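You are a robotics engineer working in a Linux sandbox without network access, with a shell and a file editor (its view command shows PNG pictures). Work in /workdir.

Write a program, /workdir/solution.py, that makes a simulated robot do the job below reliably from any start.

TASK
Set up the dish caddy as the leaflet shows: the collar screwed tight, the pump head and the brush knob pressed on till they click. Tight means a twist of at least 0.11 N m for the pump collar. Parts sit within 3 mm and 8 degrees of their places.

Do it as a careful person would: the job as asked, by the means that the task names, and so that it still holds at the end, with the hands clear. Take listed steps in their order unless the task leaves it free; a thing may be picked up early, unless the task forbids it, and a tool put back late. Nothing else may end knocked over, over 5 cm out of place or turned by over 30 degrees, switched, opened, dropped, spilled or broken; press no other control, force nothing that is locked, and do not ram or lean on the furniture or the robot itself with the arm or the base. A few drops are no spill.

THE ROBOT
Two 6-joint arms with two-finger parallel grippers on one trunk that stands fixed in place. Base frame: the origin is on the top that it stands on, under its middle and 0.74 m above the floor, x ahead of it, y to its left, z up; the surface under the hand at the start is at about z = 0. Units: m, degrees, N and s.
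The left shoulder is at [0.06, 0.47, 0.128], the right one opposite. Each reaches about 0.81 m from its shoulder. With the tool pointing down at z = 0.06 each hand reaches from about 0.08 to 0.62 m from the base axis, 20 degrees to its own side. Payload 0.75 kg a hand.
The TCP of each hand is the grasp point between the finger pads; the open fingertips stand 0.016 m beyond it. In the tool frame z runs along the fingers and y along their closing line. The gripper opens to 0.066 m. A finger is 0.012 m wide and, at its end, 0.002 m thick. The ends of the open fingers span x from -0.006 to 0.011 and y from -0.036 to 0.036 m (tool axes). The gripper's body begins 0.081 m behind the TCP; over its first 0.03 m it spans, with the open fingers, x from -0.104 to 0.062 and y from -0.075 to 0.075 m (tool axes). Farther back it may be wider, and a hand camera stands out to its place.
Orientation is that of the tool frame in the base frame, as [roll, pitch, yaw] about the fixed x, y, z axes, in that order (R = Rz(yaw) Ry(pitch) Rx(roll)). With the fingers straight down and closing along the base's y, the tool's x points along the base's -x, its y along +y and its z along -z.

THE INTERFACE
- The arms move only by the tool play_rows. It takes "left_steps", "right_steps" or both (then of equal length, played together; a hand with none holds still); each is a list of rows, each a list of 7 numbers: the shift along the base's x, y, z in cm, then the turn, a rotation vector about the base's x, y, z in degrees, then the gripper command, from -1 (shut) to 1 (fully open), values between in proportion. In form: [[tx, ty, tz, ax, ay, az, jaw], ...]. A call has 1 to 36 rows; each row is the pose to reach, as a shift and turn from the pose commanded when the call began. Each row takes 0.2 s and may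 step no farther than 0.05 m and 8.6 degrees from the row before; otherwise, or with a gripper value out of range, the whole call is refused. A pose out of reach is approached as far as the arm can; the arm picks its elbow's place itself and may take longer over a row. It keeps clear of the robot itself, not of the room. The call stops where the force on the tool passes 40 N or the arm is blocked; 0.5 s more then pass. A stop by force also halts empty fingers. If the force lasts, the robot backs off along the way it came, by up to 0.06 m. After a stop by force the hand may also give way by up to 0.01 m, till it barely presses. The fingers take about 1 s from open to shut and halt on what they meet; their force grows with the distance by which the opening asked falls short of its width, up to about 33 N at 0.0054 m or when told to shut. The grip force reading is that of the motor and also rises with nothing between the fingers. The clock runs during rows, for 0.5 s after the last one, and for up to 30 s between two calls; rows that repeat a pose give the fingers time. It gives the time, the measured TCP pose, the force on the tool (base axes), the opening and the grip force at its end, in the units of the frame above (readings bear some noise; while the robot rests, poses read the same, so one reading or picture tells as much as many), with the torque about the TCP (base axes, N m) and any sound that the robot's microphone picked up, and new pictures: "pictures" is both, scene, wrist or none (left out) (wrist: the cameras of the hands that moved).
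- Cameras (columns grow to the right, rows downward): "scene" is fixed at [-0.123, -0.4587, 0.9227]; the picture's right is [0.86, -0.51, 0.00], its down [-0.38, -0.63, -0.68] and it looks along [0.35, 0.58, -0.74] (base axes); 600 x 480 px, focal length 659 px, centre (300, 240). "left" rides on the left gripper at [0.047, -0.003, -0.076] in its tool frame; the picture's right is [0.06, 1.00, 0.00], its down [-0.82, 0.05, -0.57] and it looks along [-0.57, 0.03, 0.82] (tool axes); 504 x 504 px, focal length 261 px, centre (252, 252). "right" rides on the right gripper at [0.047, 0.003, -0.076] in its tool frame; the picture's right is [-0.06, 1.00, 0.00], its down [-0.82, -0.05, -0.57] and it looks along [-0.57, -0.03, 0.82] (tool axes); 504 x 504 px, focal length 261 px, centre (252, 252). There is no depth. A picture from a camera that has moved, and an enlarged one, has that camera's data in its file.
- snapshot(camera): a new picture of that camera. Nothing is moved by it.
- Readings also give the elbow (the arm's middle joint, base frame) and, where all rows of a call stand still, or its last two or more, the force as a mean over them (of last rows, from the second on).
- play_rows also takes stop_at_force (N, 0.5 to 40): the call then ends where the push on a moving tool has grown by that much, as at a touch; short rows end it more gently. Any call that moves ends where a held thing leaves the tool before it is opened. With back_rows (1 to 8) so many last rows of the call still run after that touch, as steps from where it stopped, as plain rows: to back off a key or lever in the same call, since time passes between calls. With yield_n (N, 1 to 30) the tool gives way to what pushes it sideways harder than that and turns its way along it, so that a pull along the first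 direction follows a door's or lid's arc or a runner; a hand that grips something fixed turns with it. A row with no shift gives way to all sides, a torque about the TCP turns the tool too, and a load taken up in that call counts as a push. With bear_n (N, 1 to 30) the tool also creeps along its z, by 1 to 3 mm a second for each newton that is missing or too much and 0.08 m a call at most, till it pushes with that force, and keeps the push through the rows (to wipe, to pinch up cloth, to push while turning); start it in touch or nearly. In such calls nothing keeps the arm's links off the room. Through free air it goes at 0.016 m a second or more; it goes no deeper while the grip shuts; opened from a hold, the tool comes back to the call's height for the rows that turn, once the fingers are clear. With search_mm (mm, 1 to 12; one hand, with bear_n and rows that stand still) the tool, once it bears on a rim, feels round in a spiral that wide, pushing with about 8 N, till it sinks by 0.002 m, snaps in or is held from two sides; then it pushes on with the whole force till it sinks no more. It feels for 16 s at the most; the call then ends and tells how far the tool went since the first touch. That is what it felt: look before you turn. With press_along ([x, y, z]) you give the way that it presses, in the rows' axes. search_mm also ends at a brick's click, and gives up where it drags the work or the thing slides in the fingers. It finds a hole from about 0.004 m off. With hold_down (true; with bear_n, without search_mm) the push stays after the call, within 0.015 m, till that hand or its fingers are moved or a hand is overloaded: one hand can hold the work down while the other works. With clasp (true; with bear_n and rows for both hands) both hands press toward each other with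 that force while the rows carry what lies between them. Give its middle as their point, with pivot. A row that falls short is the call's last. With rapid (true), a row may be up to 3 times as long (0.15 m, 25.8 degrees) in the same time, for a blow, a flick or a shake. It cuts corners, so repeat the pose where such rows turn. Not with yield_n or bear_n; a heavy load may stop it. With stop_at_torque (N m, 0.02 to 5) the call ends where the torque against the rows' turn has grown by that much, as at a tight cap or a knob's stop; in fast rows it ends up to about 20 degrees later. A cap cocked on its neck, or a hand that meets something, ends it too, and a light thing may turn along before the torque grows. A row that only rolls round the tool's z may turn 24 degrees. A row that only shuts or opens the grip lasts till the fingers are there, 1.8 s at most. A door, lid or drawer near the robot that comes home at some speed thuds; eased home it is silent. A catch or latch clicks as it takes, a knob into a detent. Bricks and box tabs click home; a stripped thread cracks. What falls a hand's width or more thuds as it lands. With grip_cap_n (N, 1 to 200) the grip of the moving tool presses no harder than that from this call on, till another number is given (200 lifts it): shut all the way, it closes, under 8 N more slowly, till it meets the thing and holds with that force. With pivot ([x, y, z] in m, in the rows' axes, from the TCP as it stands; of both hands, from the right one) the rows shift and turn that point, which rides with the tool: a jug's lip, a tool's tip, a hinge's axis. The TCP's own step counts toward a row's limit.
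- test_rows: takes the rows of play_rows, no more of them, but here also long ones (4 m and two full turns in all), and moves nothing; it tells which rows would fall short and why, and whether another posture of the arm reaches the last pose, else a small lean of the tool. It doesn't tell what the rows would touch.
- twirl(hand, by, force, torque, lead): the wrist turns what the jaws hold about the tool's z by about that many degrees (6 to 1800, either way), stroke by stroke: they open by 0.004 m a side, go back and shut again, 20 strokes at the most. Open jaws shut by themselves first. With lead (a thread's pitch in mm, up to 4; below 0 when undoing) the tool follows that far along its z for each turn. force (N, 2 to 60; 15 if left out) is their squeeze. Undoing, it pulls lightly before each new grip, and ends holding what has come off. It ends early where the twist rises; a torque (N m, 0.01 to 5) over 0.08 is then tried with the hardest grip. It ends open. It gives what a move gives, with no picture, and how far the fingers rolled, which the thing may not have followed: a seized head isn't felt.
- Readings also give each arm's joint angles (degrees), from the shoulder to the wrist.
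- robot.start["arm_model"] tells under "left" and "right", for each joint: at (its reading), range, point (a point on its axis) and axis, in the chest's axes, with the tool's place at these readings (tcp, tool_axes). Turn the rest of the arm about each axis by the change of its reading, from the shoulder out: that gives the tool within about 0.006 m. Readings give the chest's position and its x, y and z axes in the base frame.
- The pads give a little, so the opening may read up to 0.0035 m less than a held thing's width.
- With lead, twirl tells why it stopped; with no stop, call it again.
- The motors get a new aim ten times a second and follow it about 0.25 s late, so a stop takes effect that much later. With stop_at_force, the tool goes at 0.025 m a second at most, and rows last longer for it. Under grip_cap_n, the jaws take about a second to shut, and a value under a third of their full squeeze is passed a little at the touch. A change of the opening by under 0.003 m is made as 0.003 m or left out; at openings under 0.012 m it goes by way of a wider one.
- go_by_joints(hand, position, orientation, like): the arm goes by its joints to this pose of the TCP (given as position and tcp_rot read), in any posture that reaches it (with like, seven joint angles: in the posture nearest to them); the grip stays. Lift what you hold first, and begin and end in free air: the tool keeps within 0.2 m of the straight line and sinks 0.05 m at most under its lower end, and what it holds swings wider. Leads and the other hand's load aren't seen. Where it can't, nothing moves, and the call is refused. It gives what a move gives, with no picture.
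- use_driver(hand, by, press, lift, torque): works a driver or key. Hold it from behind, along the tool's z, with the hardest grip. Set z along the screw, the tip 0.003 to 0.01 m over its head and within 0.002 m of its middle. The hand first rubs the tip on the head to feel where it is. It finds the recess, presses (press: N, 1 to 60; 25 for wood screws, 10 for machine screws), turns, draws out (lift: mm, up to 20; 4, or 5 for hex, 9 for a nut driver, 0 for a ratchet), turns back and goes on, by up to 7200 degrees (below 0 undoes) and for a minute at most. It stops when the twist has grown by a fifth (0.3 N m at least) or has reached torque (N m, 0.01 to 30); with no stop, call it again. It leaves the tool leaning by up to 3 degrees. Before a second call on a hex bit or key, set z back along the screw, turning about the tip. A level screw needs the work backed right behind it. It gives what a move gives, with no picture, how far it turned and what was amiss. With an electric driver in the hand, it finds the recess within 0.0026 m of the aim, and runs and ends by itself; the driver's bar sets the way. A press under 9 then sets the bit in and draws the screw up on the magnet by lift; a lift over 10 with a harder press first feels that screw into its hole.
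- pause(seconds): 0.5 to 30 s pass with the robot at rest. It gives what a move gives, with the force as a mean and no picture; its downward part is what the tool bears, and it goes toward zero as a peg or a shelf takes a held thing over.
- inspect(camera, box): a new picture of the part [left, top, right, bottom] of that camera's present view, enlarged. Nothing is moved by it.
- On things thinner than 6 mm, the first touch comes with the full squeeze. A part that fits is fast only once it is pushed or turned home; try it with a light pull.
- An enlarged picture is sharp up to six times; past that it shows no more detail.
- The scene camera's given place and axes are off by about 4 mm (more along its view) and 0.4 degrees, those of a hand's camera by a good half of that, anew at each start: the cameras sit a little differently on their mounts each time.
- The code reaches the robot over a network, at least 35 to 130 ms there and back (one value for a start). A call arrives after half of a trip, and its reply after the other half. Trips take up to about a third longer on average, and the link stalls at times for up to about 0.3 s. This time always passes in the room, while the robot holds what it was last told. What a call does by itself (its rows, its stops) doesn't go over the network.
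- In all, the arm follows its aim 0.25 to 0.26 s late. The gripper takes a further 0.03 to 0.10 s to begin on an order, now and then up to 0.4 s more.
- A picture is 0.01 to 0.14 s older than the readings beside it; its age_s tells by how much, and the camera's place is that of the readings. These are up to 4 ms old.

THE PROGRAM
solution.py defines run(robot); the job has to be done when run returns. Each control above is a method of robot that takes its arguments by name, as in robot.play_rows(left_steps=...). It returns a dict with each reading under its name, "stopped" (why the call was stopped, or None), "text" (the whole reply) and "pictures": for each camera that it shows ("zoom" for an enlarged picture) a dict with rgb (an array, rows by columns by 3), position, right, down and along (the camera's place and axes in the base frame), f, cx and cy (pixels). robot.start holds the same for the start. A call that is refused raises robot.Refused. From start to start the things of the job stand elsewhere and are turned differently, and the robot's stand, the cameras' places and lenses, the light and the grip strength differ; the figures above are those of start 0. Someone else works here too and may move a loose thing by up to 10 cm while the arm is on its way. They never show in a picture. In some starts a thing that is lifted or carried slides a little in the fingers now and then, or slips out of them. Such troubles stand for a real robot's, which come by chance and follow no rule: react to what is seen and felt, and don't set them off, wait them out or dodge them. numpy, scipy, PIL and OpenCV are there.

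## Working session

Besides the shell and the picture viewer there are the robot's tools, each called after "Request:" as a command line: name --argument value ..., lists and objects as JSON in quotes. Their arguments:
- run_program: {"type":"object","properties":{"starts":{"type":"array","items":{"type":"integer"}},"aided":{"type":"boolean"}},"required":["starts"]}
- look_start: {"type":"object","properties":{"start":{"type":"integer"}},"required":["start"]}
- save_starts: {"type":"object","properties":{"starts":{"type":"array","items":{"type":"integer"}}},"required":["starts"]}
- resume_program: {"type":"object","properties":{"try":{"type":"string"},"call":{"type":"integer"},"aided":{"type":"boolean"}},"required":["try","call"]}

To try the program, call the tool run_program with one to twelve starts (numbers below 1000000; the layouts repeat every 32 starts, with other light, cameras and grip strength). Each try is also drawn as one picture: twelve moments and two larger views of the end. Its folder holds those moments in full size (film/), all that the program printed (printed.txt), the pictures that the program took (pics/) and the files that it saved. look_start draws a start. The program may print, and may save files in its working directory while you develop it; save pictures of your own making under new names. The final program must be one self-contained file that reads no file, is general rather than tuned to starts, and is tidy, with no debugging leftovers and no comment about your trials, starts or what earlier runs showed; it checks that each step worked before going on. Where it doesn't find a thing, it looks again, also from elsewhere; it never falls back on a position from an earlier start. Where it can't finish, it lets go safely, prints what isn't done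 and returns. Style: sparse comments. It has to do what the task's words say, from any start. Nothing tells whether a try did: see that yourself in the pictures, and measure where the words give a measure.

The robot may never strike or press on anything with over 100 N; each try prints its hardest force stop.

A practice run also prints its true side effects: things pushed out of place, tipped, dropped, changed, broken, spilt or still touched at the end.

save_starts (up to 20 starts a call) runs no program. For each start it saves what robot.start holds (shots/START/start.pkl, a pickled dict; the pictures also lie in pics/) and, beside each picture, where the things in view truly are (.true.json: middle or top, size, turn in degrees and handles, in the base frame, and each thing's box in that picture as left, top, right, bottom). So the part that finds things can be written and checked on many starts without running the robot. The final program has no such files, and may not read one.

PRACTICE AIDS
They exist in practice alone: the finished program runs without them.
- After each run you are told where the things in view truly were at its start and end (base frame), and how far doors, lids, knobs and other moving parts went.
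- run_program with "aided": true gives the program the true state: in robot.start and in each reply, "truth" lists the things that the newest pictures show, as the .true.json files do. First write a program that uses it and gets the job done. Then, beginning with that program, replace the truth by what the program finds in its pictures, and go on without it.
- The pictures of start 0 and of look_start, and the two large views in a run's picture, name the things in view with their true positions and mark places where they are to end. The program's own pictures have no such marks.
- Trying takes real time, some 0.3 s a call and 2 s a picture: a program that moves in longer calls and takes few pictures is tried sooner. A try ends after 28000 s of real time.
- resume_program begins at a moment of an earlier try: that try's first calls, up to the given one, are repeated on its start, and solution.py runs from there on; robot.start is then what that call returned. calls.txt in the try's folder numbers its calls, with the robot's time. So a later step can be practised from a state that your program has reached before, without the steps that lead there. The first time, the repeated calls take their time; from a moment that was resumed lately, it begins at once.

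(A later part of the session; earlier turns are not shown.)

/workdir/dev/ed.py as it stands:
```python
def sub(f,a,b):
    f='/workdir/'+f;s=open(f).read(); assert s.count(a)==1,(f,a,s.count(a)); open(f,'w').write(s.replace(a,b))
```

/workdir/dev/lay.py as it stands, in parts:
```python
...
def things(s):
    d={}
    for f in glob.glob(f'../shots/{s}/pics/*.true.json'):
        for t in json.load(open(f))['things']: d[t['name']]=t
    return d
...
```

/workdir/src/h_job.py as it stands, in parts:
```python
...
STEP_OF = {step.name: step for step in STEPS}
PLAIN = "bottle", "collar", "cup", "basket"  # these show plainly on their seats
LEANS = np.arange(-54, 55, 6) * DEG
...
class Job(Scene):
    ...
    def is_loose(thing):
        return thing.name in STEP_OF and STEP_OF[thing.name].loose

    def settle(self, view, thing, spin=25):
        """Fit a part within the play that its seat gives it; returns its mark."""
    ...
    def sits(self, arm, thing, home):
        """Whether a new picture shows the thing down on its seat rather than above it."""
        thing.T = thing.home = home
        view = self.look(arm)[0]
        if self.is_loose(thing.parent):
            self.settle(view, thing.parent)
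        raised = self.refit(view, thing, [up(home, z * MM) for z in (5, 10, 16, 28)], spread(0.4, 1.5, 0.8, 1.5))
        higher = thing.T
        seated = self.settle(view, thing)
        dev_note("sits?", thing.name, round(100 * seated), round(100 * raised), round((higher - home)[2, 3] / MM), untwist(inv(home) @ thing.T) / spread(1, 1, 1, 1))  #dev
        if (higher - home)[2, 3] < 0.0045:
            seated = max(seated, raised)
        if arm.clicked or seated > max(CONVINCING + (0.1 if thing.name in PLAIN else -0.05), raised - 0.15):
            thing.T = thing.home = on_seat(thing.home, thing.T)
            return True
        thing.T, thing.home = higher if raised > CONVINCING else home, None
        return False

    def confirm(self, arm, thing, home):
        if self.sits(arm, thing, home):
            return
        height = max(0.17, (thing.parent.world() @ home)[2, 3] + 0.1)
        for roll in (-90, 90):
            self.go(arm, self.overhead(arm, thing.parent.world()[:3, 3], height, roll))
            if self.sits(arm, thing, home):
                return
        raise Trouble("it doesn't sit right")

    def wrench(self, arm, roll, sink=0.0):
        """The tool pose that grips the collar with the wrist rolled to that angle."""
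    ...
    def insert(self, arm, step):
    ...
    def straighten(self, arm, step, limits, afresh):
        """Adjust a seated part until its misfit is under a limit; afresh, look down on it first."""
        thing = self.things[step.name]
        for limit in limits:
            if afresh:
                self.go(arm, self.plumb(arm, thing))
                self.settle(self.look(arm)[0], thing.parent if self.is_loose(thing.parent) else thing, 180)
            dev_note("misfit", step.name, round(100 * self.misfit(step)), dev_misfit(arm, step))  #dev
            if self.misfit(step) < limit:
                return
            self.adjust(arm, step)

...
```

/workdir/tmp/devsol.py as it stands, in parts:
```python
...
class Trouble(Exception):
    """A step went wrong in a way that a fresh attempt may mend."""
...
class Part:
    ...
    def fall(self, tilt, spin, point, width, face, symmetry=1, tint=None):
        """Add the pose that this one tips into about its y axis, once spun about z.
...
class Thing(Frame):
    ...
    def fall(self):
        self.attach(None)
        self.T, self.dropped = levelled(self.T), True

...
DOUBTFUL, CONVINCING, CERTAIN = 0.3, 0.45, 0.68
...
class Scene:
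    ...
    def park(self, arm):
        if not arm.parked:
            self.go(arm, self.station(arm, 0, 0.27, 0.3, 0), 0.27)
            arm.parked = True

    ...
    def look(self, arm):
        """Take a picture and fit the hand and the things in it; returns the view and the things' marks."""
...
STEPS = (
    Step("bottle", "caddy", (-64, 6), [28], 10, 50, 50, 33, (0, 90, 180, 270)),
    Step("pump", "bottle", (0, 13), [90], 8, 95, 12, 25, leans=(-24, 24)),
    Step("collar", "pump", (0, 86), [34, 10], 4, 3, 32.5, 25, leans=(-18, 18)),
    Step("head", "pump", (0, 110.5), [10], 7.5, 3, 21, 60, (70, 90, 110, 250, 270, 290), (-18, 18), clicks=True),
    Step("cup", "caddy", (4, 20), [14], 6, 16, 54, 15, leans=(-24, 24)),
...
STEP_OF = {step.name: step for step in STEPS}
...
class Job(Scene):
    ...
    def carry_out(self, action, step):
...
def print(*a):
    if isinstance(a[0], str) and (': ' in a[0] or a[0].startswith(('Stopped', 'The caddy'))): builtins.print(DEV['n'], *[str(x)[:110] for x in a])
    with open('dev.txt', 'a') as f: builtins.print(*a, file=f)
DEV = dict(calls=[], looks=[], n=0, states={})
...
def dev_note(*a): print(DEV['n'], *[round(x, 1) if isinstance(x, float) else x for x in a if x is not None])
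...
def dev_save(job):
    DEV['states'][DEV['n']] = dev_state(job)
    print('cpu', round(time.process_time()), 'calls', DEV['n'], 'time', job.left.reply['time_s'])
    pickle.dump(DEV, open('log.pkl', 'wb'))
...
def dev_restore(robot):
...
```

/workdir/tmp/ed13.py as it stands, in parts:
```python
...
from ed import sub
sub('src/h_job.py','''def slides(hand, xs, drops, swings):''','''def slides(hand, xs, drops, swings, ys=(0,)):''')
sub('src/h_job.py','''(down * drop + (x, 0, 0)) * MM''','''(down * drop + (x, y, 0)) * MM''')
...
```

```bash
cd /workdir && cat > tmp/e55.py <<'EOF'
import sys; sys.path.insert(0,'dev')
from ed import sub
f='src/h_job.py'
sub(f,'''PLAIN = "bottle", "collar", "cup", "basket"  # these show plainly on their seats''','''PLAIN = "bottle", "collar", "cup", "basket", "sponge"  # these show plainly on their seats''')
sub(f,'''            seated = max(seated, raised)
        if arm.clicked or seated > max(CONVINCING + (0.1 if thing.name in PLAIN else -0.05), raised - 0.15):
''','''            seated, raised = max(seated, raised), 0.0
        least = max(CONVINCING + 0.1, raised + 0.05) if thing.name in PLAIN else max(CONVINCING - 0.05, raised - 0.15)
        if arm.clicked or seated > least:
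''')
sub(f,'''                return
        raise Trouble("it doesn't sit right")
''','''                return
        if thing.name in PLAIN and thing.name != "collar":
            thing.fall()
        raise Trouble("it doesn't sit right")
''')
sub(f,'''                self.settle(self.look(arm)[0], thing.parent if self.is_loose(thing.parent) else thing, 180)
''','''                mark = self.settle(self.look(arm)[0], thing.parent if self.is_loose(thing.parent) else thing, 180)
                dev_note("plumb mark", round(100 * mark))  #dev
                if thing.name in PLAIN and mark < CONVINCING + 0.1:
                    self.confirm(arm, thing, thing.home)
''')
EOF
python3 tmp/e55.py; cat build.py; ls dev/x*.py; grep -n "^5[5-7][0-9] " runs/054_start394/dev.txt | cut -c1-200 | tail -22; sed -n 565,575p runs/054_start394/calls.txt | cut -c1-150; grep -n "sits? collar 47" -A6 runs/035_start205/dev.txt | cut -c1-160
```

```text
import sys,glob,re
dev='final' not in sys.argv
out=''
for f in sorted(glob.glob('/workdir/src/*.py')):
    for l in open(f):
        if l.rstrip().endswith('#dev'):
            if dev and not re.match(r'from \w+ import \*',l): out+=l
        else: out+=l
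if dev:
    out+='\n\n'+open('/workdir/dev/hooks.py').read()
    for f in sys.argv[1:]:
        if ':' in f:
            import pickle,base64
            run,n=f.split(':');L=pickle.load(open(f'/workdir/runs/{run}/log.pkl','rb'))
            out+='\nRESUME = %r\n'%base64.b64encode(pickle.dumps((L['calls'][0][2],L['states'][int(n)],int(n))))
        else: out+='\n\n'+open(f).read()
    out+='''

_run = run
def run(robot):
    try: _run(robot)
    except Exception:
        builtins.print('CRASH'); print(traceback.format_exc()[-700:]); pickle.dump(DEV, open('log.pkl', 'wb'))
'''
open('/workdir/solution.py','w').write(re.sub(r'\n{4,}','\n\n\n',out))
dev/x.py
dev/x_aside.py
dev/x_carry.py
dev/x_col.py
dev/x_fin.py
dev/x_perch.py
dev/x_perch2.py
dev/x_sys.py
dev/x_trunk.py
dev/x_wig.py
410:552 gripped 37.4 13.4
411:553 look basket:0.79 sponge:0.85 [-0.1  0.   1.5  0.1  0.3 -0. ] 
412:553 in hand [ 0.1 -0.2 -0.4 -0.1 -0.3  0. ]
413:556 look caddy:0.69 cup:0.69 basket:0.43 knob:0.84 brush:0.87 [-0.1  0.1  0.1  0.1 -0.  -0. ] held err [0.6 1.5 6.9] tilt 1.0/1
414:556 slide 46 60 [-5.  -0.  12.9 -0.1 -8.1  0.1]
415:561 look caddy:0.77 cup:0.69 basket:0.60 knob:0.77 brush:0.86 [ 0.1  0.   0.1  0.1 -0.   0. ] held err [ 4.4  0.5 -7.1] tilt 0.1/9
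416:561 offer 32.0 [-0.5  0.4 -0.1]
417:562 down 27.0 [ 0.1 -0.4  0.1] [ 3.5 -3.3  4.6]
418:563 down 24.0 [ 0.3 -0.7  0.3] [ 3.9 -4.   5.1]
419:564 down 14.0 [ 0.8 -0.   1.5] [ 4.  -3.   6.8]
420:565 down 10.0 [ 2.4 -0.5  2.9] [ 5.7 -3.5  9.2]
421:566 look caddy:0.72 cup:0.69 basket:0.36 knob:0.77 brush:0.90 [ 0.   0.  -0.1  0.1 -0.   0. ] held err [ 3.9  0.3 -7.4] tilt 3.0/14
422:566 slide 38 57 [-4.9  0.1  7.9  0.  -6.1 -0.8]
423:566 rests at 12.9 4.4
424:568 opened 62.4 aside -0.4
425:570 look caddy:0.67 cup:0.73 basket:0.34 knob:0.88 bottle:0.77 brush:0.86 [-0.1 -0.1  0.5 -0.   0.  -0. ] 
426:570 sits? basket 36 43 6 [ 0.1  0.9  0.3 -0.7  0.2  0.3]
427:572 look caddy:0.72 head:0.68 cup:0.70 holder:0.87 basket:0.58 collar:0.78 knob:0.77 bottle:0.75 brush:0.77 [ 0.1  0.2  0.6  0.1 -0.1 -0. ] 
428:572 sits? basket 63 67 6 [-0.3  1.   0.1 -1.2 -0.1 -0.3]
429:572 misfit basket 0 
430:572 plan sponge [  0.9 270.  270.   18. ]
431:574 look sponge:0.93 [ 0.2 -0.   0.8 -0.   0.1  0. ] 
565 1027.7 s play_rows
566 1028.5 s play_rows
567 1030.4 s play_rows
568 1031.8 s play_rows
569 1034.0 s play_rows
570 1034.7 s play_rows
571 1040.5 s play_rows
572 1041.3 s play_rows
573 1047.4 s play_rows
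574 1048.2 s play_rows
575 1049.8 s play_rows
122:169 sits? collar 47 60 5 [-0.1 -0.9  0.2  1.   0.2 -0. ]
123-169 misfit collar 0
124-169 plan head [  1.8 290.  290.  -18. ]
125-171 look caddy:0.89 head:0.84 cup:0.76 holder:0.63 [-0.3  0.3  0.5  0.1  0.3  0.1] 
126-178 gripped 20.9 27.0
127-179 look head:0.66 cup:0.68 holder:0.58 [-0.   0.2 -0.2  0.   0.2  0. ] 
128-179 in hand [-0.  -0.2 -1.8 -0.8 -0.2 -0.2]
```

```bash
cd /workdir && cat dev/x_fin.py; echo ----; cat dev/x_perch2.py; echo ----; grep -n "def dev_restore" -A32 dev/hooks.py
```

```text
def dev_finish(job, arm, step):
    robot = job.robot
    if step.name == 'collar':
        axis = arm.held.world(); axis = pose(axis[:3, 3])
        for stroke in range(3):
            T0 = arm.hand.world(); z0 = T0[2, 3]; a = 0
            while arm.q[5] < 150 * DEG:
                path = [arm.joints(up(axis @ pose(yaw=-(a + d) * DEG) @ inv(axis) @ T0, -(1.5 + (a + d) / 120) * MM) @ inv(arm.hand.T)) for d in range(3, 16, 3)]
                a += 15
                arm.follow(path, **({'pictures': 'wrist'} if a % 60 == 0 else {})); r = arm.reply
                print(DEV['n'], a, 'lag %.2f tz %.2f dz %.1f Fz %.0f' % ((path[-1][5] - arm.q[5]) / DEG, r['left_torque'][2], (arm.hand.world()[2, 3] - z0) / MM, r['left_force'][2]), r.get('heard', ''), brief(r, ['collar', 'caddy']) if a % 60 == 0 or abs(r['left_torque'][2]) > .1 else '')
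                if abs(r['left_torque'][2]) > .15: DEV['hi'] = DEV.get('hi', 0) + 1
                if DEV.get('hi', 0) > 3: raise SystemError('done')
            arm.follow([arm.q]); arm.grip(step.ajar)
            T = arm.hand.world(); n = int((arm.q[5] / DEG + 150) / 6)
            arm.free_move([arm.joints(axis @ pose(yaw=6 * d * DEG) @ inv(axis) @ T @ inv(arm.hand.T)) for d in range(1, n)])
            arm.grip(0); arm.grip(0)
----
ATTEMPTS = 3
def true_of(job, name):
    arm = job.left; arm.play([arm.aim], pictures='both')
    t = dev_truth(arm.reply).get(name)
    return t and f"t{t['tilt']}z{t['centre'][2] / MM:.0f}"
def spill(job, arm, step, rng):
    thing, seat = job.things[step.name], job.seat(step)
    job.pick(arm, step, seat)
    T = job.over(arm, seat, seat.gates[0] + rng.uniform(6, 20) * MM, rng.normal(0, 1.2, 2) * MM)
    T = T @ pose(PAD, turn((0, rng.uniform(-15, 15) * DEG, 0))) @ pose(-PAD)
    T = up(T, max(0, seat.world()[2, 3] + seat.gates[0] + .003 - apply(T @ thing.T, thing.shape.skin)[:, 2].min()))
    arm.move(T, within=MM)
    arm.grip(step.ajar + .006, grip_cap_n=200); job.lose(arm)
    arm.retreat(up(arm.hand.world(), .05))
def trials(job, todo):
    arm = job.left; rng = np.random.default_rng(DEV['n'])
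    try:
        for name, count in todo:
            step = STEP_OF[name]; DEV['perch'] = ''
            job.carry_out(job.do, step)
            builtins.print(name, DEV['perch'][:3], true_of(job, name), end=' | ')
            for k in range(count):
                try: spill(job, arm, step, rng)
                except Trouble as e:
                    builtins.print('spill', e, end=' | '); job.let_go(arm, step)
                builtins.print(f"c{DEV['n']} {true_of(job, name)}", end=' '); DEV['perch'] = ''
                job.carry_out(job.do, step)
                builtins.print(DEV['perch'][:3], '>', true_of(job, name), end=' | ')
            job.done.append(name)
    except Trouble as e: builtins.print('Stopped', e)
    dev_save(job)
----
62:def dev_restore(robot):
63-    import base64
64-    start, st, n = pickle.loads(base64.b64decode(RESUME))
65-    robot = dev_wrap(robot); now = robot.start; robot.start = {**start, **now}; DEV['n'] = n
66-    job = Job(robot); DEV_JOB.append(job)
67-    job.things = {n: Thing(pose_by_no(n, st.get('parts', {}).get(n, 0)), T) for n, (T, p) in st['things'].items()}
68-    for n, (T, p) in st['things'].items(): job.things[n].parent = job.things.get(p)
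69-    for k, v in st['extra'].items(): setattr(job, k, v)
70-    job.leaflets = [leaflet_fixture(T[0, 3] - .0965, T[1, 3]) for T in st['fix'][3:]]
71-    for n, h in st.get('homes', {}).items(): job.things[n].home = h
72-    for a, d in zip(job.arms, st['arms']):
73-        a.error, a.sag, a.aim, a.opening, a.mount, a.hand.T = (d[k] for k in ('error', 'sag', 'aim', 'opening', 'mount', 'res'))
74-        a.held = job.things.get(d['held']); a.hold = STEP_OF.get(d['held']); a.read(robot.start)
75-        if a.held: a.held.grip(a.held.T, PAD)
76-    return job
77-def brief(r, names):
78-    tr = dev_truth(r)
79-    return ' '.join(f"{n}:{np.array(tr[n]['centre']) * 1e3},{tr[n]['yaw']:.0f},t{tr[n]['tilt']}" for n in names if n in tr)
80-
81-def pose_no(part): return 0 if not part.better else part.poses.index(part) + (part.name == 'pump')
82-def pose_by_no(n, k): return PARTS[n].poses[k - (n == 'pump')] if k else PARTS[n]
83-
84-def dev_misfit(arm, step):
85-    tr = dev_truth(arm.reply); n = step.name
86-    if n not in tr or 'caddy' not in tr: return ''
87-    if n == 'head': return f"true {abs(wrap((tr[n]['yaw'] - tr['caddy']['yaw']) * DEG)) / (8 * DEG) * 100:.0f}"
88-    if n not in ('brush', 'knob', 'sponge'): return ''
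89-    at = apply(pose(tr['caddy']['centre'], yaw=tr['caddy']['yaw'] * DEG), np.array([.068 if n == 'sponge' else .004, 0, 0]))
90-    return f"true {np.hypot(*(at - tr[n]['centre'])[:2]) / (3 * MM) * 100:.0f}"
91-
92-
93-def dev_perch(job, views, thing, seated, rim, fits):
94-    tr = dev_truth(job.left.reply); o = ''
```

```bash
cd /workdir && cat > dev/x_jam.py <<'EOF'
def run(robot):
    job = dev_restore(robot); arm = job.left; job.right.parked = True
    job.done = [s.name for s in STEPS[:7]]; arm.clicked = False
    b = job.things['basket']
    try: job.confirm(arm, b, b.T)
    except Trouble as e: print('basket:', e)
    try:
        for step in STEPS[7:]:
            job.carry_out(job.do, step); job.done.append(step.name)
        for name in ("head", "knob"): job.carry_out(job.review, STEP_OF[name])
    except Trouble as e: print('Stopped', e)
    job.park(arm); dev_save(job)
EOF
python3 build.py 054_start394:569 dev/x_jam.py && python3 -c "import solution" && echo ok
```

```text
ok
```

Request:
resume_program --try "054_start394" --call 569 --aided true

```text
start 394: the program ran to its end; ended at 1250 s after 115 calls; force stops 0; side effects: none; picture: runs/055_start394/film.png
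truly, at the start (base frame, m): stoneware caddy middle [0.39, 0.177, 0.017], turned -107.0 degrees; amber soap bottle middle [0.369, 0.44, 0.052], turned -98.0 degrees; soap pump middle [0.319, 0.344, 0.068], turned -94.0 degrees; drip cup middle [0.226, 0.273, 0.013], turned -49.0 degrees; pot brush middle [0.154, 0.175, 0.023], turned -94.0 degrees; sponge basket middle [0.261, 0.148, 0.023], turned 153.0 degrees; dry orange sponge middle [0.222, 0.043, 0.036], turned 60.0 degrees; pump collar middle [0.234, 0.372, 0.008], turned 166.0 degrees; pump head middle [0.384, -0.037, 0.009], turned -94.0 degrees; brush knob middle [0.249, -0.034, 0.014], turned 172.0 degrees; burr ring middle [0.405, -0.365, 0.012], turned -90.0 degrees; shaft bridge middle [0.325, -0.37, 0.008], turned -90.0 degrees; mill crank middle [0.255, -0.377, 0.019], turned -90.0 degrees; wooden pump holder middle [0.319, 0.344, 0.023], turned -94.0 degrees; mill case middle [0.365, -0.24, 0.037], turned -90.0 degrees; coffee mill leaflet middle [0.614, -0.24, 0.133], turned -90.0 degrees
truly, at the end (base frame, m): stoneware caddy middle [0.391, 0.176, 0.017], turned -107.0 degrees; amber soap bottle middle [0.41, 0.237, 0.058], turned 73.0 degrees; soap pump middle [0.41, 0.237, 0.079], turned -123.0 degrees; drip cup middle [0.391, 0.171, 0.033], turned -62.0 degrees; pot brush middle [0.39, 0.171, 0.046], turned -161.0 degrees; sponge basket middle [0.371, 0.111, 0.029], turned -107.0 degrees; dry orange sponge middle [0.371, 0.111, 0.045], turned 73.0 degrees; pump collar middle [0.41, 0.237, 0.106], turned -70.0 degrees; pump head middle [0.398, 0.24, 0.138], turned -107.0 degrees; brush knob middle [0.39, 0.171, 0.073], turned 157.0 degrees; mill crank middle [0.255, -0.377, 0.019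], turned -90.0 degrees; wooden pump holder middle [0.319, 0.343, 0.023], turned -94.0 degrees; shaft bridge middle [0.325, -0.37, 0.008], turned -90.0 degrees; burr ring middle [0.405, -0.365, 0.012], turned -90.0 degrees; mill case middle [0.365, -0.24, 0.037], turned -90.0 degrees; grounds drawer middle [0.245, -0.242, 0.018], turned 0.0 degrees
```

```bash
cd /workdir; grep -v "look\|down\|offer" runs/055_start394/dev.txt | cut -c1-170 | head -50; python3 build.py final && python3 -c "import solution" && awk 'length>120' solution.py | wc -l; grep -c "dev_\|DEV" solution.py; wc -l solution.py; python3 -m pyflakes solution.py 2>&1 | head
```

```text
570 sits? basket 37 42 6 [ 0.1  0.8  0.3 -0.7  0.3  0.4]
572 sits? basket 66 67 9 [-0.3  1.   0.1 -1.2 -0.1 -0.2]
575 sits? basket 35 36 5 [ 0.3  0.8  0.2 -1.3  0.2 -1.3]
basket: it doesn't sit right
582 perch basket [86, 85, 51, 67, 53, 54, 53, 53, 47, 54, 72, 47] [ -0.3 -10.4  15. ] err [0.4 1.6 0.1] tilt 24/24
582 plan basket [ 2.1 90.  90.  12. ]
592 gripped 37.4 13.9
593 in hand [-0.1 -0.7 -2.  -0.9  0.1  0.2]
596 slide 81 89 [-0. -0. -0.  0.  0.  0.]
603 slide 73 81 [-0. -0. -0.  0.  0.  0.]
603 rests at 23.4 23.6
611 slide 60 87 [ 0.5 -0.3 -1.5 -0.1 -1.5  0.5]
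611 rests at 9.7 11.0
613 opened 59.4 aside 0.7
615 sits? basket 90 90 0 [-0.1 -0.2  0.1 -0.1  0.  -0.2]
615 misfit basket 0 
615 plan sponge [  0.3 270.   90.    6. ]
624 gripped 19.4 5.1
625 in hand [ 0.1  0.9 -0.6 -0.5 -0.2  0.1]
628 slide 80 88 [0. 0. 0. 0. 0. 0.]
639 slide 84 92 [0. 0. 0. 0. 0. 0.]
639 rests at -0.3 0.1
648 opened 59.8 aside 1.2
650 sits? sponge 77 50 8 [-0.3  2.2  0.2  0.3 -0.2 -0.2]
652 plumb mark 87
652 misfit sponge 54 true 71
652 plan sponge [  0.3 270.   90.    6. ]
662 gripped 19.4 4.9
663 in hand [ 0.2  2.  -1.2  0.4 -0.2  0.3]
675 opened 60.4 aside 0.8
677 sits? sponge 74 53 3 [ 0.3  0.3  0.2  0.4 -0.4  0.1]
679 plumb mark 71
679 misfit sponge 6 true 4
681 plumb mark 67
681 misfit head 5 true 0
683 plumb mark 71
683 misfit knob 39 true 40
cpu 14 calls 684 time 1249.8
0
0
2164 solution.py
python3.13: No module named pyflakes
```

```bash
cd /workdir && cp solution.py tmp/final_v12.py && rm -rf tmp/src_v12 && cp -r src tmp/src_v12 && python3 -c "import solution" && echo ready
```

```text
ready
```

Request:
run_program --starts '[374,375,376,377,378,379,380,381,382,383,426]'

```text
start 374: the program ran to its end; ended at 718 s after 383 calls; force stops 0; side effects: none; picture: runs/056_start374/film.png
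truly, at the start (base frame, m): stoneware caddy middle [0.377, 0.15, 0.017], turned -94.0 degrees; amber soap bottle middle [0.253, 0.228, 0.052], turned 20.0 degrees; soap pump middle [0.276, 0.309, 0.068], turned -126.0 degrees; drip cup middle [0.186, 0.077, 0.013], turned 117.0 degrees; pot brush middle [0.128, 0.211, 0.023], turned -142.0 degrees; sponge basket middle [0.275, 0.059, 0.023], turned 171.0 degrees; dry orange sponge middle [0.185, -0.029, 0.036], turned 65.0 degrees; pump collar middle [0.208, 0.363, 0.008], turned 77.0 degrees; pump head middle [0.393, 0.321, 0.009], turned -87.0 degrees; brush knob middle [0.331, -0.06, 0.014], turned -129.0 degrees; burr ring middle [0.355, -0.415, 0.012], turned -90.0 degrees; shaft bridge middle [0.275, -0.42, 0.008], turned -90.0 degrees; mill case middle [0.315, -0.29, 0.037], turned -90.0 degrees; coffee mill leaflet middle [0.564, -0.29, 0.133], turned -90.0 degrees; wooden pump holder middle [0.276, 0.309, 0.023], turned -126.0 degrees; grounds drawer middle [0.195, -0.292, 0.018], turned 0.0 degrees
truly, at the end (base frame, m): stoneware caddy middle [0.378, 0.149, 0.017], turned -95.0 degrees; amber soap bottle middle [0.383, 0.212, 0.058], turned -4.0 degrees; soap pump middle [0.383, 0.213, 0.079], turned -134.0 degrees; drip cup middle [0.378, 0.145, 0.033], turned 134.0 degrees; pot brush middle [0.378, 0.145, 0.046], turned -103.0 degrees; sponge basket middle [0.372, 0.081, 0.029], turned -95.0 degrees; dry orange sponge middle [0.372, 0.082, 0.045], turned 85.0 degrees; pump collar middle [0.383, 0.212, 0.106], turned 60.0 degrees; pump head middle [0.371, 0.214, 0.138], turned -94.0 degrees; brush knob middle [0.378, 0.145, 0.073], turned 9.0 degrees; burr ring middle [0.355, -0.415, 0.012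], turned -90.0 degrees; shaft bridge middle [0.275, -0.42, 0.008], turned -90.0 degrees; mill crank middle [0.205, -0.427, 0.019], turned -90.0 degrees; mill case middle [0.315, -0.29, 0.037], turned -90.0 degrees; wooden pump holder middle [0.277, 0.309, 0.023], turned -126.0 degrees; coarse strainer middle [0.25, 0.67, 0.019], turned -90.0 degrees
The caddy is set up.

start 375: the program ran to its end; ended at 688 s after 379 calls; force stops 0; side effects: none; picture: runs/056_start375/film.png
truly, at the start (base frame, m): stoneware caddy middle [0.361, 0.218, 0.017], turned -88.0 degrees; amber soap bottle middle [0.259, 0.298, 0.052], turned -166.0 degrees; soap pump middle [0.402, 0.399, 0.068], turned -97.0 degrees; drip cup middle [0.261, 0.209, 0.013], turned -100.0 degrees; pot brush middle [0.212, 0.442, 0.023], turned 158.0 degrees; sponge basket middle [0.179, -0.028, 0.023], turned 124.0 degrees; dry orange sponge middle [0.428, -0.063, 0.036], turned 55.0 degrees; pump collar middle [0.473, 0.328, 0.008], turned 51.0 degrees; pump head middle [0.193, 0.111, 0.009], turned -161.0 degrees; brush knob middle [0.351, 0.049, 0.014], turned 33.0 degrees; burr ring middle [0.405, -0.365, 0.012], turned -90.0 degrees; shaft bridge middle [0.325, -0.37, 0.008], turned -90.0 degrees; wooden pump holder middle [0.402, 0.399, 0.023], turned -97.0 degrees; mill crank middle [0.255, -0.377, 0.019], turned -90.0 degrees; mill case middle [0.365, -0.24, 0.037], turned -90.0 degrees; coffee mill leaflet middle [0.614, -0.24, 0.133], turned -90.0 degrees
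truly, at the end (base frame, m): stoneware caddy middle [0.362, 0.218, 0.017], turned -88.0 degrees; amber soap bottle middle [0.36, 0.281, 0.058], turned -88.0 degrees; soap pump middle [0.361, 0.282, 0.079], turned -113.0 degrees; drip cup middle [0.363, 0.213, 0.033], turned -62.0 degrees; pot brush middle [0.362, 0.214, 0.046], turned 120.0 degrees; sponge basket middle [0.365, 0.15, 0.029], turned -88.0 degrees; dry orange sponge middle [0.364, 0.15, 0.045], turned 92.0 degrees; pump collar middle [0.36, 0.281, 0.106], turned -36.0 degrees; pump head middle [0.348, 0.281, 0.138], turned -88.0 degrees; brush knob middle [0.362, 0.214, 0.073], turned 166.0 degrees; wooden pump holder middle [0.401, 0.399, 0.023], turned -97.0 degrees; mill crank middle [0.255, -0.377, 0.019], turned -90.0 degrees; shaft bridge middle [0.325, -0.37, 0.008], turned -90.0 degrees; burr ring middle [0.405, -0.365, 0.012], turned -90.0 degrees; mill case middle [0.365, -0.24, 0.037], turned -90.0 degrees; grounds drawer middle [0.245, -0.242, 0.018], turned 0.0 degrees
The caddy is set up.

start 376: the program ran to its end; ended at 700 s after 395 calls; force stops 0; side effects: none; picture: runs/056_start376/film.png
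truly, at the start (base frame, m): stoneware caddy middle [0.324, 0.164, 0.017], turned 33.0 degrees; amber soap bottle middle [0.399, 0.335, 0.052], turned -164.0 degrees; soap pump middle [0.327, 0.403, 0.068], turned -86.0 degrees; drip cup middle [0.23, 0.45, 0.013], turned 59.0 degrees; pot brush middle [0.229, 0.001, 0.023], turned 104.0 degrees; sponge basket middle [0.088, 0.283, 0.023], turned -122.0 degrees; dry orange sponge middle [0.303, -0.039, 0.036], turned -169.0 degrees; pump collar middle [0.315, 0.318, 0.008], turned -155.0 degrees; pump head middle [0.211, 0.293, 0.009], turned 62.0 degrees; brush knob middle [0.115, 0.04, 0.014], turned 18.0 degrees; burr ring middle [0.355, -0.415, 0.012], turned -90.0 degrees; shaft bridge middle [0.275, -0.42, 0.008], turned -90.0 degrees; mill case middle [0.315, -0.29, 0.037], turned -90.0 degrees; coffee mill leaflet middle [0.564, -0.29, 0.133], turned -90.0 degrees; wooden pump holder middle [0.327, 0.403, 0.023], turned -86.0 degrees; grounds drawer middle [0.195, -0.292, 0.018], turned 0.0 degrees
truly, at the end (base frame, m): stoneware caddy middle [0.324, 0.163, 0.017], turned 33.0 degrees; amber soap bottle middle [0.271, 0.128, 0.058], turned -147.0 degrees; soap pump middle [0.272, 0.128, 0.079], turned -130.0 degrees; drip cup middle [0.328, 0.165, 0.033], turned 62.0 degrees; pot brush middle [0.328, 0.164, 0.046], turned 44.0 degrees; sponge basket middle [0.381, 0.2, 0.029], turned -147.0 degrees; dry orange sponge middle [0.381, 0.201, 0.045], turned -147.0 degrees; pump collar middle [0.271, 0.128, 0.106], turned 177.0 degrees; pump head middle [0.278, 0.117, 0.138], turned 34.0 degrees; brush knob middle [0.328, 0.164, 0.073], turned -2.0 degrees; wooden pump holder middle [0.327, 0.403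, 0.023], turned -86.0 degrees; burr ring middle [0.355, -0.415, 0.012], turned -90.0 degrees; shaft bridge middle [0.275, -0.42, 0.008], turned -90.0 degrees; mill case middle [0.315, -0.29, 0.037], turned -90.0 degrees; coarse strainer middle [0.25, 0.67, 0.019], turned -90.0 degrees; coffee mill leaflet middle [0.564, -0.29, 0.133], turned -90.0 degrees
The caddy is set up.

start 377: the program ran to its end; ended at 837 s after 436 calls; force stops 0; side effects: none; picture: runs/056_start377/film.png
truly, at the start (base frame, m): stoneware caddy middle [0.357, 0.128, 0.017], turned -58.0 degrees; amber soap bottle middle [0.372, 0.309, 0.052], turned 97.0 degrees; soap pump middle [0.307, 0.399, 0.068], turned -90.0 degrees; drip cup middle [0.058, 0.142, 0.013], turned -142.0 degrees; pot brush middle [0.213, 0.114, 0.023], turned 103.0 degrees; sponge basket middle [0.182, -0.052, 0.023], turned -50.0 degrees; dry orange sponge middle [0.403, -0.047, 0.036], turned 95.0 degrees; pump collar middle [0.148, 0.31, 0.008], turned -159.0 degrees; pump head middle [0.205, 0.248, 0.009], turned -78.0 degrees; brush knob middle [0.317, -0.062, 0.014], turned 12.0 degrees; burr ring middle [0.355, -0.415, 0.012], turned -90.0 degrees; shaft bridge middle [0.275, -0.42, 0.008], turned -90.0 degrees; mill case middle [0.315, -0.29, 0.037], turned -90.0 degrees; coffee mill leaflet middle [0.564, -0.29, 0.133], turned -90.0 degrees; mill crank middle [0.205, -0.427, 0.019], turned -90.0 degrees; grounds drawer middle [0.195, -0.292, 0.018], turned 0.0 degrees
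truly, at the end (base frame, m): stoneware caddy middle [0.357, 0.128, 0.017], turned -58.0 degrees; amber soap bottle middle [0.324, 0.181, 0.058], turned 122.0 degrees; soap pump middle [0.324, 0.181, 0.079], turned -133.0 degrees; drip cup middle [0.36, 0.124, 0.033], turned -123.0 degrees; pot brush middle [0.359, 0.124, 0.046], turned 160.0 degrees; sponge basket middle [0.394, 0.071, 0.029], turned 122.0 degrees; dry orange sponge middle [0.394, 0.071, 0.045], turned 122.0 degrees; pump collar middle [0.324, 0.181, 0.106], turned -169.0 degrees; pump head middle [0.314, 0.174, 0.139], turned -57.0 degrees; brush knob middle [0.359, 0.124, 0.073], turned 111.0 degrees; wooden pump holder middle [0.307, 0.399, 0.023], turned -90.0 degrees; burr ring middle [0.355, -0.415, 0.012], turned -90.0 degrees; shaft bridge middle [0.275, -0.42, 0.008], turned -90.0 degrees; mill crank middle [0.205, -0.427, 0.019], turned -90.0 degrees; mill case middle [0.315, -0.29, 0.037], turned -90.0 degrees; coarse strainer middle [0.25, 0.67, 0.019], turned -90.0 degrees
brush: stopped in row 7 (left hand): the held thing left the tool; the commanded pose is now the measured one
The caddy is set up.

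start 378: the program ran to its end; ended at 797 s after 415 calls; force stops 0; side effects: none; picture: runs/056_start378/film.png
truly, at the start (base frame, m): stoneware caddy middle [0.369, 0.162, 0.017], turned 74.0 degrees; amber soap bottle middle [0.403, 0.331, 0.052], turned -29.0 degrees; soap pump middle [0.243, 0.287, 0.068], turned -68.0 degrees; drip cup middle [0.194, 0.119, 0.013], turned 157.0 degrees; pot brush middle [0.101, 0.108, 0.023], turned -81.0 degrees; sponge basket middle [0.343, 0.002, 0.023], turned -82.0 degrees; dry orange sponge middle [0.186, 0.01, 0.036], turned -79.0 degrees; pump collar middle [0.375, 0.435, 0.008], turned 28.0 degrees; pump head middle [0.253, 0.471, 0.009], turned -143.0 degrees; brush knob middle [0.259, 0.369, 0.014], turned 99.0 degrees; burr ring middle [0.355, -0.415, 0.012], turned -90.0 degrees; mill case middle [0.315, -0.29, 0.037], turned -90.0 degrees; coffee mill leaflet middle [0.564, -0.29, 0.133], turned -90.0 degrees; wooden pump holder middle [0.243, 0.287, 0.023], turned -68.0 degrees; grounds drawer middle [0.195, -0.292, 0.018], turned 0.0 degrees; burr shaft middle [0.365, -0.18, 0.052], turned -90.0 degrees
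truly, at the end (base frame, m): stoneware caddy middle [0.37, 0.161, 0.017], turned 74.0 degrees; amber soap bottle middle [0.353, 0.098, 0.058], turned -106.0 degrees; soap pump middle [0.353, 0.098, 0.079], turned -69.0 degrees; drip cup middle [0.372, 0.165, 0.033], turned -104.0 degrees; pot brush middle [0.371, 0.165, 0.046], turned 48.0 degrees; sponge basket middle [0.389, 0.226, 0.029], turned -106.0 degrees; dry orange sponge middle [0.39, 0.227, 0.045], turned 74.0 degrees; pump collar middle [0.353, 0.098, 0.106], turned -16.0 degrees; pump head middle [0.365, 0.095, 0.139], turned 74.0 degrees; brush knob middle [0.371, 0.165, 0.073], turned 48.0 degrees; burr ring middle [0.355, -0.415, 0.012], turned -90.0 degrees; shaft bridge middle [0.275, -0.42, 0.008], turned -90.0 degrees; mill case middle [0.315, -0.29, 0.037], turned -90.0 degrees; wooden pump holder middle [0.244, 0.286, 0.023], turned -68.0 degrees; coarse strainer middle [0.25, 0.67, 0.019], turned -90.0 degrees; coffee mill leaflet middle [0.564, -0.29, 0.133], turned -90.0 degrees
The caddy is set up.

start 379: the program ran to its end; ended at 780 s after 406 calls; force stops 0; side effects: none; picture: runs/056_start379/film.png
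truly, at the start (base frame, m): stoneware caddy middle [0.343, 0.196, 0.017], turned 72.0 degrees; amber soap bottle middle [0.207, 0.438, 0.052], turned 7.0 degrees; soap pump middle [0.354, 0.384, 0.068], turned -76.0 degrees; drip cup middle [0.14, 0.354, 0.013], turned -76.0 degrees; pot brush middle [0.364, -0.005, 0.023], turned -81.0 degrees; sponge basket middle [0.107, 0.197, 0.023], turned -111.0 degrees; dry orange sponge middle [0.264, 0.034, 0.036], turned 110.0 degrees; pump collar middle [0.358, 0.457, 0.008], turned 108.0 degrees; pump head middle [0.427, 0.384, 0.009], turned -111.0 degrees; brush knob middle [0.434, 0.007, 0.014], turned -64.0 degrees; wooden pump holder middle [0.354, 0.384, 0.023], turned -76.0 degrees; burr ring middle [0.405, -0.365, 0.012], turned -90.0 degrees; shaft bridge middle [0.325, -0.37, 0.008], turned -90.0 degrees; mill case middle [0.365, -0.24, 0.037], turned -90.0 degrees; dish caddy leaflet middle [0.592, 0.24, 0.133], turned -94.0 degrees; coffee mill leaflet middle [0.614, -0.24, 0.133], turned -90.0 degrees
truly, at the end (base frame, m): stoneware caddy middle [0.343, 0.195, 0.017], turned 72.0 degrees; amber soap bottle middle [0.324, 0.133, 0.058], turned -108.0 degrees; soap pump middle [0.325, 0.133, 0.079], turned -110.0 degrees; drip cup middle [0.345, 0.198, 0.033], turned 7.0 degrees; pot brush middle [0.344, 0.199, 0.046], turned -108.0 degrees; sponge basket middle [0.364, 0.26, 0.029], turned -108.0 degrees; dry orange sponge middle [0.364, 0.259, 0.045], turned -108.0 degrees; pump collar middle [0.324, 0.133, 0.106], turned 8.0 degrees; pump head middle [0.336, 0.129, 0.139], turned 72.0 degrees; brush knob middle [0.344, 0.199, 0.073], turned -94.0 degrees; wooden pump holder middle [0.353,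 0.384, 0.023], turned -76.0 degrees; mill crank middle [0.255, -0.377, 0.019], turned -90.0 degrees; shaft bridge middle [0.325, -0.37, 0.008], turned -90.0 degrees; burr ring middle [0.405, -0.365, 0.012], turned -90.0 degrees; mill case middle [0.365, -0.24, 0.037], turned -90.0 degrees; grounds drawer middle [0.245, -0.242, 0.018], turned 0.0 degrees
The caddy is set up.

start 380: the program ran to its end; ended at 805 s after 427 calls; force stops 0; side effects: none; picture: runs/056_start380/film.png
truly, at the start (base frame, m): stoneware caddy middle [0.284, 0.17, 0.017], turned 167.0 degrees; amber soap bottle middle [0.276, 0.439, 0.052], turned 161.0 degrees; soap pump middle [0.225, 0.287, 0.068], turned -111.0 degrees; drip cup middle [0.093, 0.276, 0.013], turned 21.0 degrees; pot brush middle [0.045, 0.114, 0.023], turned -3.0 degrees; sponge basket middle [0.291, 0.032, 0.023], turned 34.0 degrees; dry orange sponge middle [0.192, -0.065, 0.036], turned -177.0 degrees; pump collar middle [0.081, 0.002, 0.008], turned -8.0 degrees; pump head middle [0.319, 0.324, 0.009], turned -114.0 degrees; brush knob middle [0.389, -0.02, 0.014], turned 168.0 degrees; burr ring middle [0.355, -0.415, 0.012], turned -90.0 degrees; mill case middle [0.315, -0.29, 0.037], turned -90.0 degrees; coffee mill leaflet middle [0.564, -0.29, 0.133], turned -90.0 degrees; wooden pump holder middle [0.225, 0.286, 0.023], turned -111.0 degrees; burr shaft middle [0.365, -0.18, 0.052], turned -90.0 degrees; coarse strainer middle [0.25, 0.67, 0.019], turned -90.0 degrees
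truly, at the end (base frame, m): stoneware caddy middle [0.285, 0.169, 0.017], turned 167.0 degrees; amber soap bottle middle [0.348, 0.153, 0.058], turned 167.0 degrees; soap pump middle [0.348, 0.152, 0.079], turned -110.0 degrees; drip cup middle [0.281, 0.169, 0.033], turned -73.0 degrees; pot brush middle [0.282, 0.169, 0.046], turned -94.0 degrees; sponge basket middle [0.218, 0.185, 0.029], turned -14.0 degrees; dry orange sponge middle [0.219, 0.184, 0.045], turned 167.0 degrees; pump collar middle [0.348, 0.153, 0.106], turned -65.0 degrees; pump head middle [0.351, 0.165, 0.138], turned 166.0 degrees; brush knob middle [0.282, 0.169, 0.073], turned 180.0 degrees; burr ring middle [0.355, -0.415, 0.012], turned -90.0 degrees; shaft bridge middle [0.275, -0.42, 0.008], turned -90.0 degrees; mill case middle [0.315, -0.29, 0.037], turned -90.0 degrees; wooden pump holder middle [0.226, 0.286, 0.023], turned -111.0 degrees; coarse strainer middle [0.25, 0.67, 0.019], turned -90.0 degrees; coffee mill leaflet middle [0.564, -0.29, 0.133], turned -90.0 degrees
brush: stopped in row 17 (left hand): the held thing left the tool; the commanded pose is now the measured one
The caddy is set up.

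start 381: the program ran to its end; ended at 717 s after 404 calls; force stops 0; side effects: none; picture: runs/056_start381/film.png
truly, at the start (base frame, m): stoneware caddy middle [0.305, 0.143, 0.017], turned -91.0 degrees; amber soap bottle middle [0.325, 0.309, 0.052], turned 150.0 degrees; soap pump middle [0.392, 0.391, 0.068], turned -76.0 degrees; drip cup middle [0.158, 0.156, 0.013], turned 128.0 degrees; pot brush middle [0.16, -0.04, 0.023], turned 1.0 degrees; sponge basket middle [0.41, 0.157, 0.023], turned -157.0 degrees; dry orange sponge middle [0.334, -0.023, 0.036], turned 132.0 degrees; pump collar middle [0.115, 0.251, 0.008], turned -12.0 degrees; pump head middle [0.012, 0.268, 0.009], turned 141.0 degrees; brush knob middle [0.076, 0.069, 0.014], turned 76.0 degrees; burr ring middle [0.355, -0.415, 0.012], turned -90.0 degrees; shaft bridge middle [0.275, -0.42, 0.008], turned -90.0 degrees; mill case middle [0.315, -0.29, 0.037], turned -90.0 degrees; coffee mill leaflet middle [0.564, -0.29, 0.133], turned -90.0 degrees; mill crank middle [0.205, -0.427, 0.019], turned -90.0 degrees; wooden pump holder middle [0.392, 0.391, 0.023], turned -76.0 degrees
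truly, at the end (base frame, m): stoneware caddy middle [0.306, 0.143, 0.017], turned -91.0 degrees; amber soap bottle middle [0.308, 0.206, 0.058], turned 179.0 degrees; soap pump middle [0.308, 0.206, 0.079], turned -107.0 degrees; drip cup middle [0.306, 0.139, 0.033], turned 134.0 degrees; pot brush middle [0.305, 0.139, 0.046], turned 169.0 degrees; sponge basket middle [0.304, 0.075, 0.029], turned -91.0 degrees; dry orange sponge middle [0.305, 0.075, 0.045], turned -92.0 degrees; pump collar middle [0.308, 0.206, 0.106], turned 9.0 degrees; pump head middle [0.295, 0.207, 0.138], turned -91.0 degrees; brush knob middle [0.305, 0.139, 0.073], turned 24.0 degrees; burr ring middle [0.355, -0.415, 0.012], turned -90.0 degrees; wooden pump holder middle [0.392, 0.39, 0.023], turned -76.0 degrees; shaft bridge middle [0.275, -0.42, 0.008], turned -90.0 degrees; mill crank middle [0.205, -0.427, 0.019], turned -90.0 degrees; mill case middle [0.315, -0.29, 0.037], turned -90.0 degrees; coarse strainer middle [0.25, 0.67, 0.019], turned -90.0 degrees
The caddy is set up.

start 382: the program ran to its end; ended at 681 s after 364 calls; force stops 0; side effects: none; picture: runs/056_start382/film.png
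truly, at the start (base frame, m): stoneware caddy middle [0.267, 0.13, 0.017], turned -100.0 degrees; amber soap bottle middle [0.234, 0.384, 0.052], turned 61.0 degrees; soap pump middle [0.322, 0.398, 0.068], turned -78.0 degrees; drip cup middle [0.389, 0.12, 0.013], turned 56.0 degrees; pot brush middle [0.267, -0.019, 0.023], turned -27.0 degrees; sponge basket middle [0.133, 0.074, 0.023], turned -21.0 degrees; dry orange sponge middle [0.141, -0.078, 0.036], turned -154.0 degrees; pump collar middle [0.396, 0.333, 0.008], turned 32.0 degrees; pump head middle [0.11, 0.316, 0.009], turned -124.0 degrees; brush knob middle [0.2, 0.283, 0.014], turned -175.0 degrees; burr ring middle [0.355, -0.415, 0.012], turned -90.0 degrees; shaft bridge middle [0.275, -0.42, 0.008], turned -90.0 degrees; mill case middle [0.315, -0.29, 0.037], turned -90.0 degrees; coffee mill leaflet middle [0.564, -0.29, 0.133], turned -90.0 degrees; mill crank middle [0.205, -0.427, 0.019], turned -90.0 degrees; wooden pump holder middle [0.322, 0.398, 0.023], turned -78.0 degrees
truly, at the end (base frame, m): stoneware caddy middle [0.267, 0.129, 0.017], turned -100.0 degrees; amber soap bottle middle [0.279, 0.192, 0.058], turned 80.0 degrees; soap pump middle [0.279, 0.192, 0.079], turned -112.0 degrees; drip cup middle [0.267, 0.125, 0.033], turned 78.0 degrees; pot brush middle [0.267, 0.125, 0.046], turned 168.0 degrees; sponge basket middle [0.255, 0.063, 0.029], turned 80.0 degrees; dry orange sponge middle [0.256, 0.062, 0.045], turned -100.0 degrees; pump collar middle [0.279, 0.192, 0.106], turned 63.0 degrees; pump head middle [0.267, 0.194, 0.139], turned -100.0 degrees; brush knob middle [0.267, 0.125, 0.073], turned -47.0 degrees; wooden pump holder middle [0.322, 0.397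, 0.023], turned -78.0 degrees; burr ring middle [0.355, -0.415, 0.012], turned -90.0 degrees; shaft bridge middle [0.275, -0.42, 0.008], turned -90.0 degrees; mill crank middle [0.205, -0.427, 0.019], turned -90.0 degrees; mill case middle [0.315, -0.29, 0.037], turned -90.0 degrees; coarse strainer middle [0.25, 0.67, 0.019], turned -90.0 degrees
The caddy is set up.

start 383: the program ran to its end; ended at 853 s after 457 calls; force stops 0; side effects: none; picture: runs/056_start383/film.png
truly, at the start (base frame, m): stoneware caddy middle [0.307, 0.19, 0.017], turned 84.0 degrees; amber soap bottle middle [0.395, 0.436, 0.052], turned 164.0 degrees; soap pump middle [0.315, 0.389, 0.068], turned -80.0 degrees; drip cup middle [0.45, 0.088, 0.013], turned 33.0 degrees; pot brush middle [0.176, 0.022, 0.023], turned -160.0 degrees; sponge basket middle [0.316, -0.02, 0.023], turned 91.0 degrees; dry orange sponge middle [0.448, -0.056, 0.036], turned -118.0 degrees; pump collar middle [0.451, 0.194, 0.008], turned -17.0 degrees; pump head middle [0.251, 0.454, 0.009], turned -112.0 degrees; brush knob middle [0.2, 0.132, 0.014], turned 25.0 degrees; burr ring middle [0.405, -0.415, 0.012], turned -90.0 degrees; shaft bridge middle [0.325, -0.42, 0.008], turned -90.0 degrees; mill crank middle [0.255, -0.427, 0.019], turned -90.0 degrees; mill case middle [0.365, -0.29, 0.037], turned -90.0 degrees; coffee mill leaflet middle [0.614, -0.29, 0.133], turned -90.0 degrees; wooden pump holder middle [0.315, 0.389, 0.023], turned -80.0 degrees
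truly, at the end (base frame, m): stoneware caddy middle [0.308, 0.189, 0.017], turned 84.0 degrees; amber soap bottle middle [0.301, 0.124, 0.058], turned 84.0 degrees; soap pump middle [0.301, 0.124, 0.079], turned -128.0 degrees; drip cup middle [0.308, 0.192, 0.033], turned -123.0 degrees; pot brush middle [0.308, 0.191, 0.046], turned -138.0 degrees; sponge basket middle [0.314, 0.256, 0.029], turned -96.0 degrees; dry orange sponge middle [0.314, 0.257, 0.045], turned -96.0 degrees; pump collar middle [0.301, 0.124, 0.106], turned 11.0 degrees; pump head middle [0.314, 0.123, 0.138], turned 84.0 degrees; brush knob middle [0.308, 0.191, 0.073], turned 24.0 degrees; wooden pump holder middle [0.316, 0.389, 0.023], turned -80.0 degrees; mill crank middle [0.255, -0.427, 0.019], turned -90.0 degrees; shaft bridge middle [0.325, -0.42, 0.008], turned -90.0 degrees; burr ring middle [0.405, -0.415, 0.012], turned -90.0 degrees; mill case middle [0.365, -0.29, 0.037], turned -90.0 degrees; grounds drawer middle [0.245, -0.292, 0.018], turned 0.0 degrees
basket: stopped in row 7 (left hand): the held thing left the tool; the commanded pose is now the measured one
The caddy is set up.

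start 426: the program ran to its end; ended at 766 s after 409 calls; force stops 0; side effects: none; picture: runs/056_start426/film.png
truly, at the start (base frame, m): stoneware caddy middle [0.39, 0.177, 0.017], turned -107.0 degrees; amber soap bottle middle [0.369, 0.44, 0.052], turned -98.0 degrees; soap pump middle [0.319, 0.344, 0.068], turned -94.0 degrees; drip cup middle [0.226, 0.273, 0.013], turned -49.0 degrees; pot brush middle [0.154, 0.175, 0.023], turned -94.0 degrees; sponge basket middle [0.261, 0.148, 0.023], turned 153.0 degrees; dry orange sponge middle [0.222, 0.043, 0.036], turned 60.0 degrees; pump collar middle [0.234, 0.372, 0.008], turned 166.0 degrees; pump head middle [0.384, -0.037, 0.009], turned -94.0 degrees; brush knob middle [0.249, -0.034, 0.014], turned 172.0 degrees; burr ring middle [0.405, -0.365, 0.012], turned -90.0 degrees; shaft bridge middle [0.325, -0.37, 0.008], turned -90.0 degrees; mill case middle [0.365, -0.24, 0.037], turned -90.0 degrees; wooden pump holder middle [0.319, 0.344, 0.023], turned -94.0 degrees; coffee mill leaflet middle [0.614, -0.24, 0.133], turned -90.0 degrees; grounds drawer middle [0.245, -0.242, 0.018], turned 0.0 degrees
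truly, at the end (base frame, m): stoneware caddy middle [0.391, 0.177, 0.017], turned -107.0 degrees; amber soap bottle middle [0.41, 0.237, 0.058], turned -107.0 degrees; soap pump middle [0.41, 0.238, 0.079], turned -98.0 degrees; drip cup middle [0.389, 0.172, 0.033], turned -76.0 degrees; pot brush middle [0.389, 0.173, 0.046], turned -100.0 degrees; sponge basket middle [0.371, 0.111, 0.029], turned -107.0 degrees; dry orange sponge middle [0.37, 0.111, 0.045], turned 72.0 degrees; pump collar middle [0.41, 0.237, 0.106], turned 154.0 degrees; pump head middle [0.398, 0.241, 0.138], turned -106.0 degrees; brush knob middle [0.389, 0.173, 0.073], turned 18.0 degrees; mill crank middle [0.255, -0.377, 0.019], turned -90.0 degrees; wooden pump holder middle [0.32, 0.344, 0.023], turned -94.0 degrees; shaft bridge middle [0.325, -0.37, 0.008], turned -90.0 degrees; burr ring middle [0.405, -0.365, 0.012], turned -90.0 degrees; mill case middle [0.365, -0.24, 0.037], turned -90.0 degrees; grounds drawer middle [0.245, -0.242, 0.018], turned 0.0 degrees
The caddy is set up.
```

```bash
cd /workdir; cat tmp/ends49.py | head -30; ls runs/056_start377; head -c 600 runs/056_start377/printed.txt
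```

```text
import numpy as np
E={352:((342,172,-99),(353,235,171),(342,168),(341,168),(330,106,-99),(331,105,80),(340,237,-99)),
353:((328,169,-91),(329,232,-1),(328,165),(327,165),(328,101,89),(326,100,89),(316,233,-90)),
354:((378,212,-77),(364,274,-77),(379,208),(379,208),(393,145,103),(394,145,-77),(351,271,-77)),
355:((348,217,-97),(357,280,83),(348,213),(348,213),(340,149,-97),(340,149,83),(344,282,-96)),
356:((195,224,2),(131,222,91),(200,224),(200,224),(263,226,-177),(263,227,-177),(133,209,4)),
357:((275,252,-90),(276,315,-180),(276,247),(276,247),(275,183,-89),(277,183,90),(263,315,-88)),
358:((344,182,13),(283,168,13),(349,182),(349,182),(410,197,-167),(411,197,-167),(286,156,13)),
359:((384,201,160),(445,180,-110),(381,202),(381,202),(320,225,160),(321,225,160),(449,191,160)),
360:((306,206,-124),(343,259,-124),(305,202),(304,202),(268,150,-124),(268,149,-125),(332,266,-124)),
361:((293,155,-90),(294,218,90),(293,150),(293,150),(293,87,-90),(294,86,90),(281,218,-90)),
362:((390,177,-107),(409,238,-107),(389,173),(389,172),(370,111,-107),(370,112,73),(396,241,-106))}
w=lambda a,p:(a+p/2)%p-p/2
for s,(c,*ps) in E.items():
    a=np.radians(c[2]);R=np.array([[np.cos(a),np.sin(a)],[-np.sin(a),np.cos(a)]])
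    at=[(-64,0),(4,0),(4,0),(68,0),(68,0),(-64,-12.3)]
    off=[np.hypot(*(R@(np.array(p[:2])-c[:2])-t)) for p,t in zip(ps,at)]
    print(s,np.round(off,1),[w(ps[i][2]-c[2],p) for i,p in((0,90),(3,180),(4,180),(5,360))])
calls.txt
film
film.png
pics
printed.txt
solution.py
brush: stopped in row 7 (left hand): the held thing left the tool; the commanded pose is now the measured one
The caddy is set up.
```

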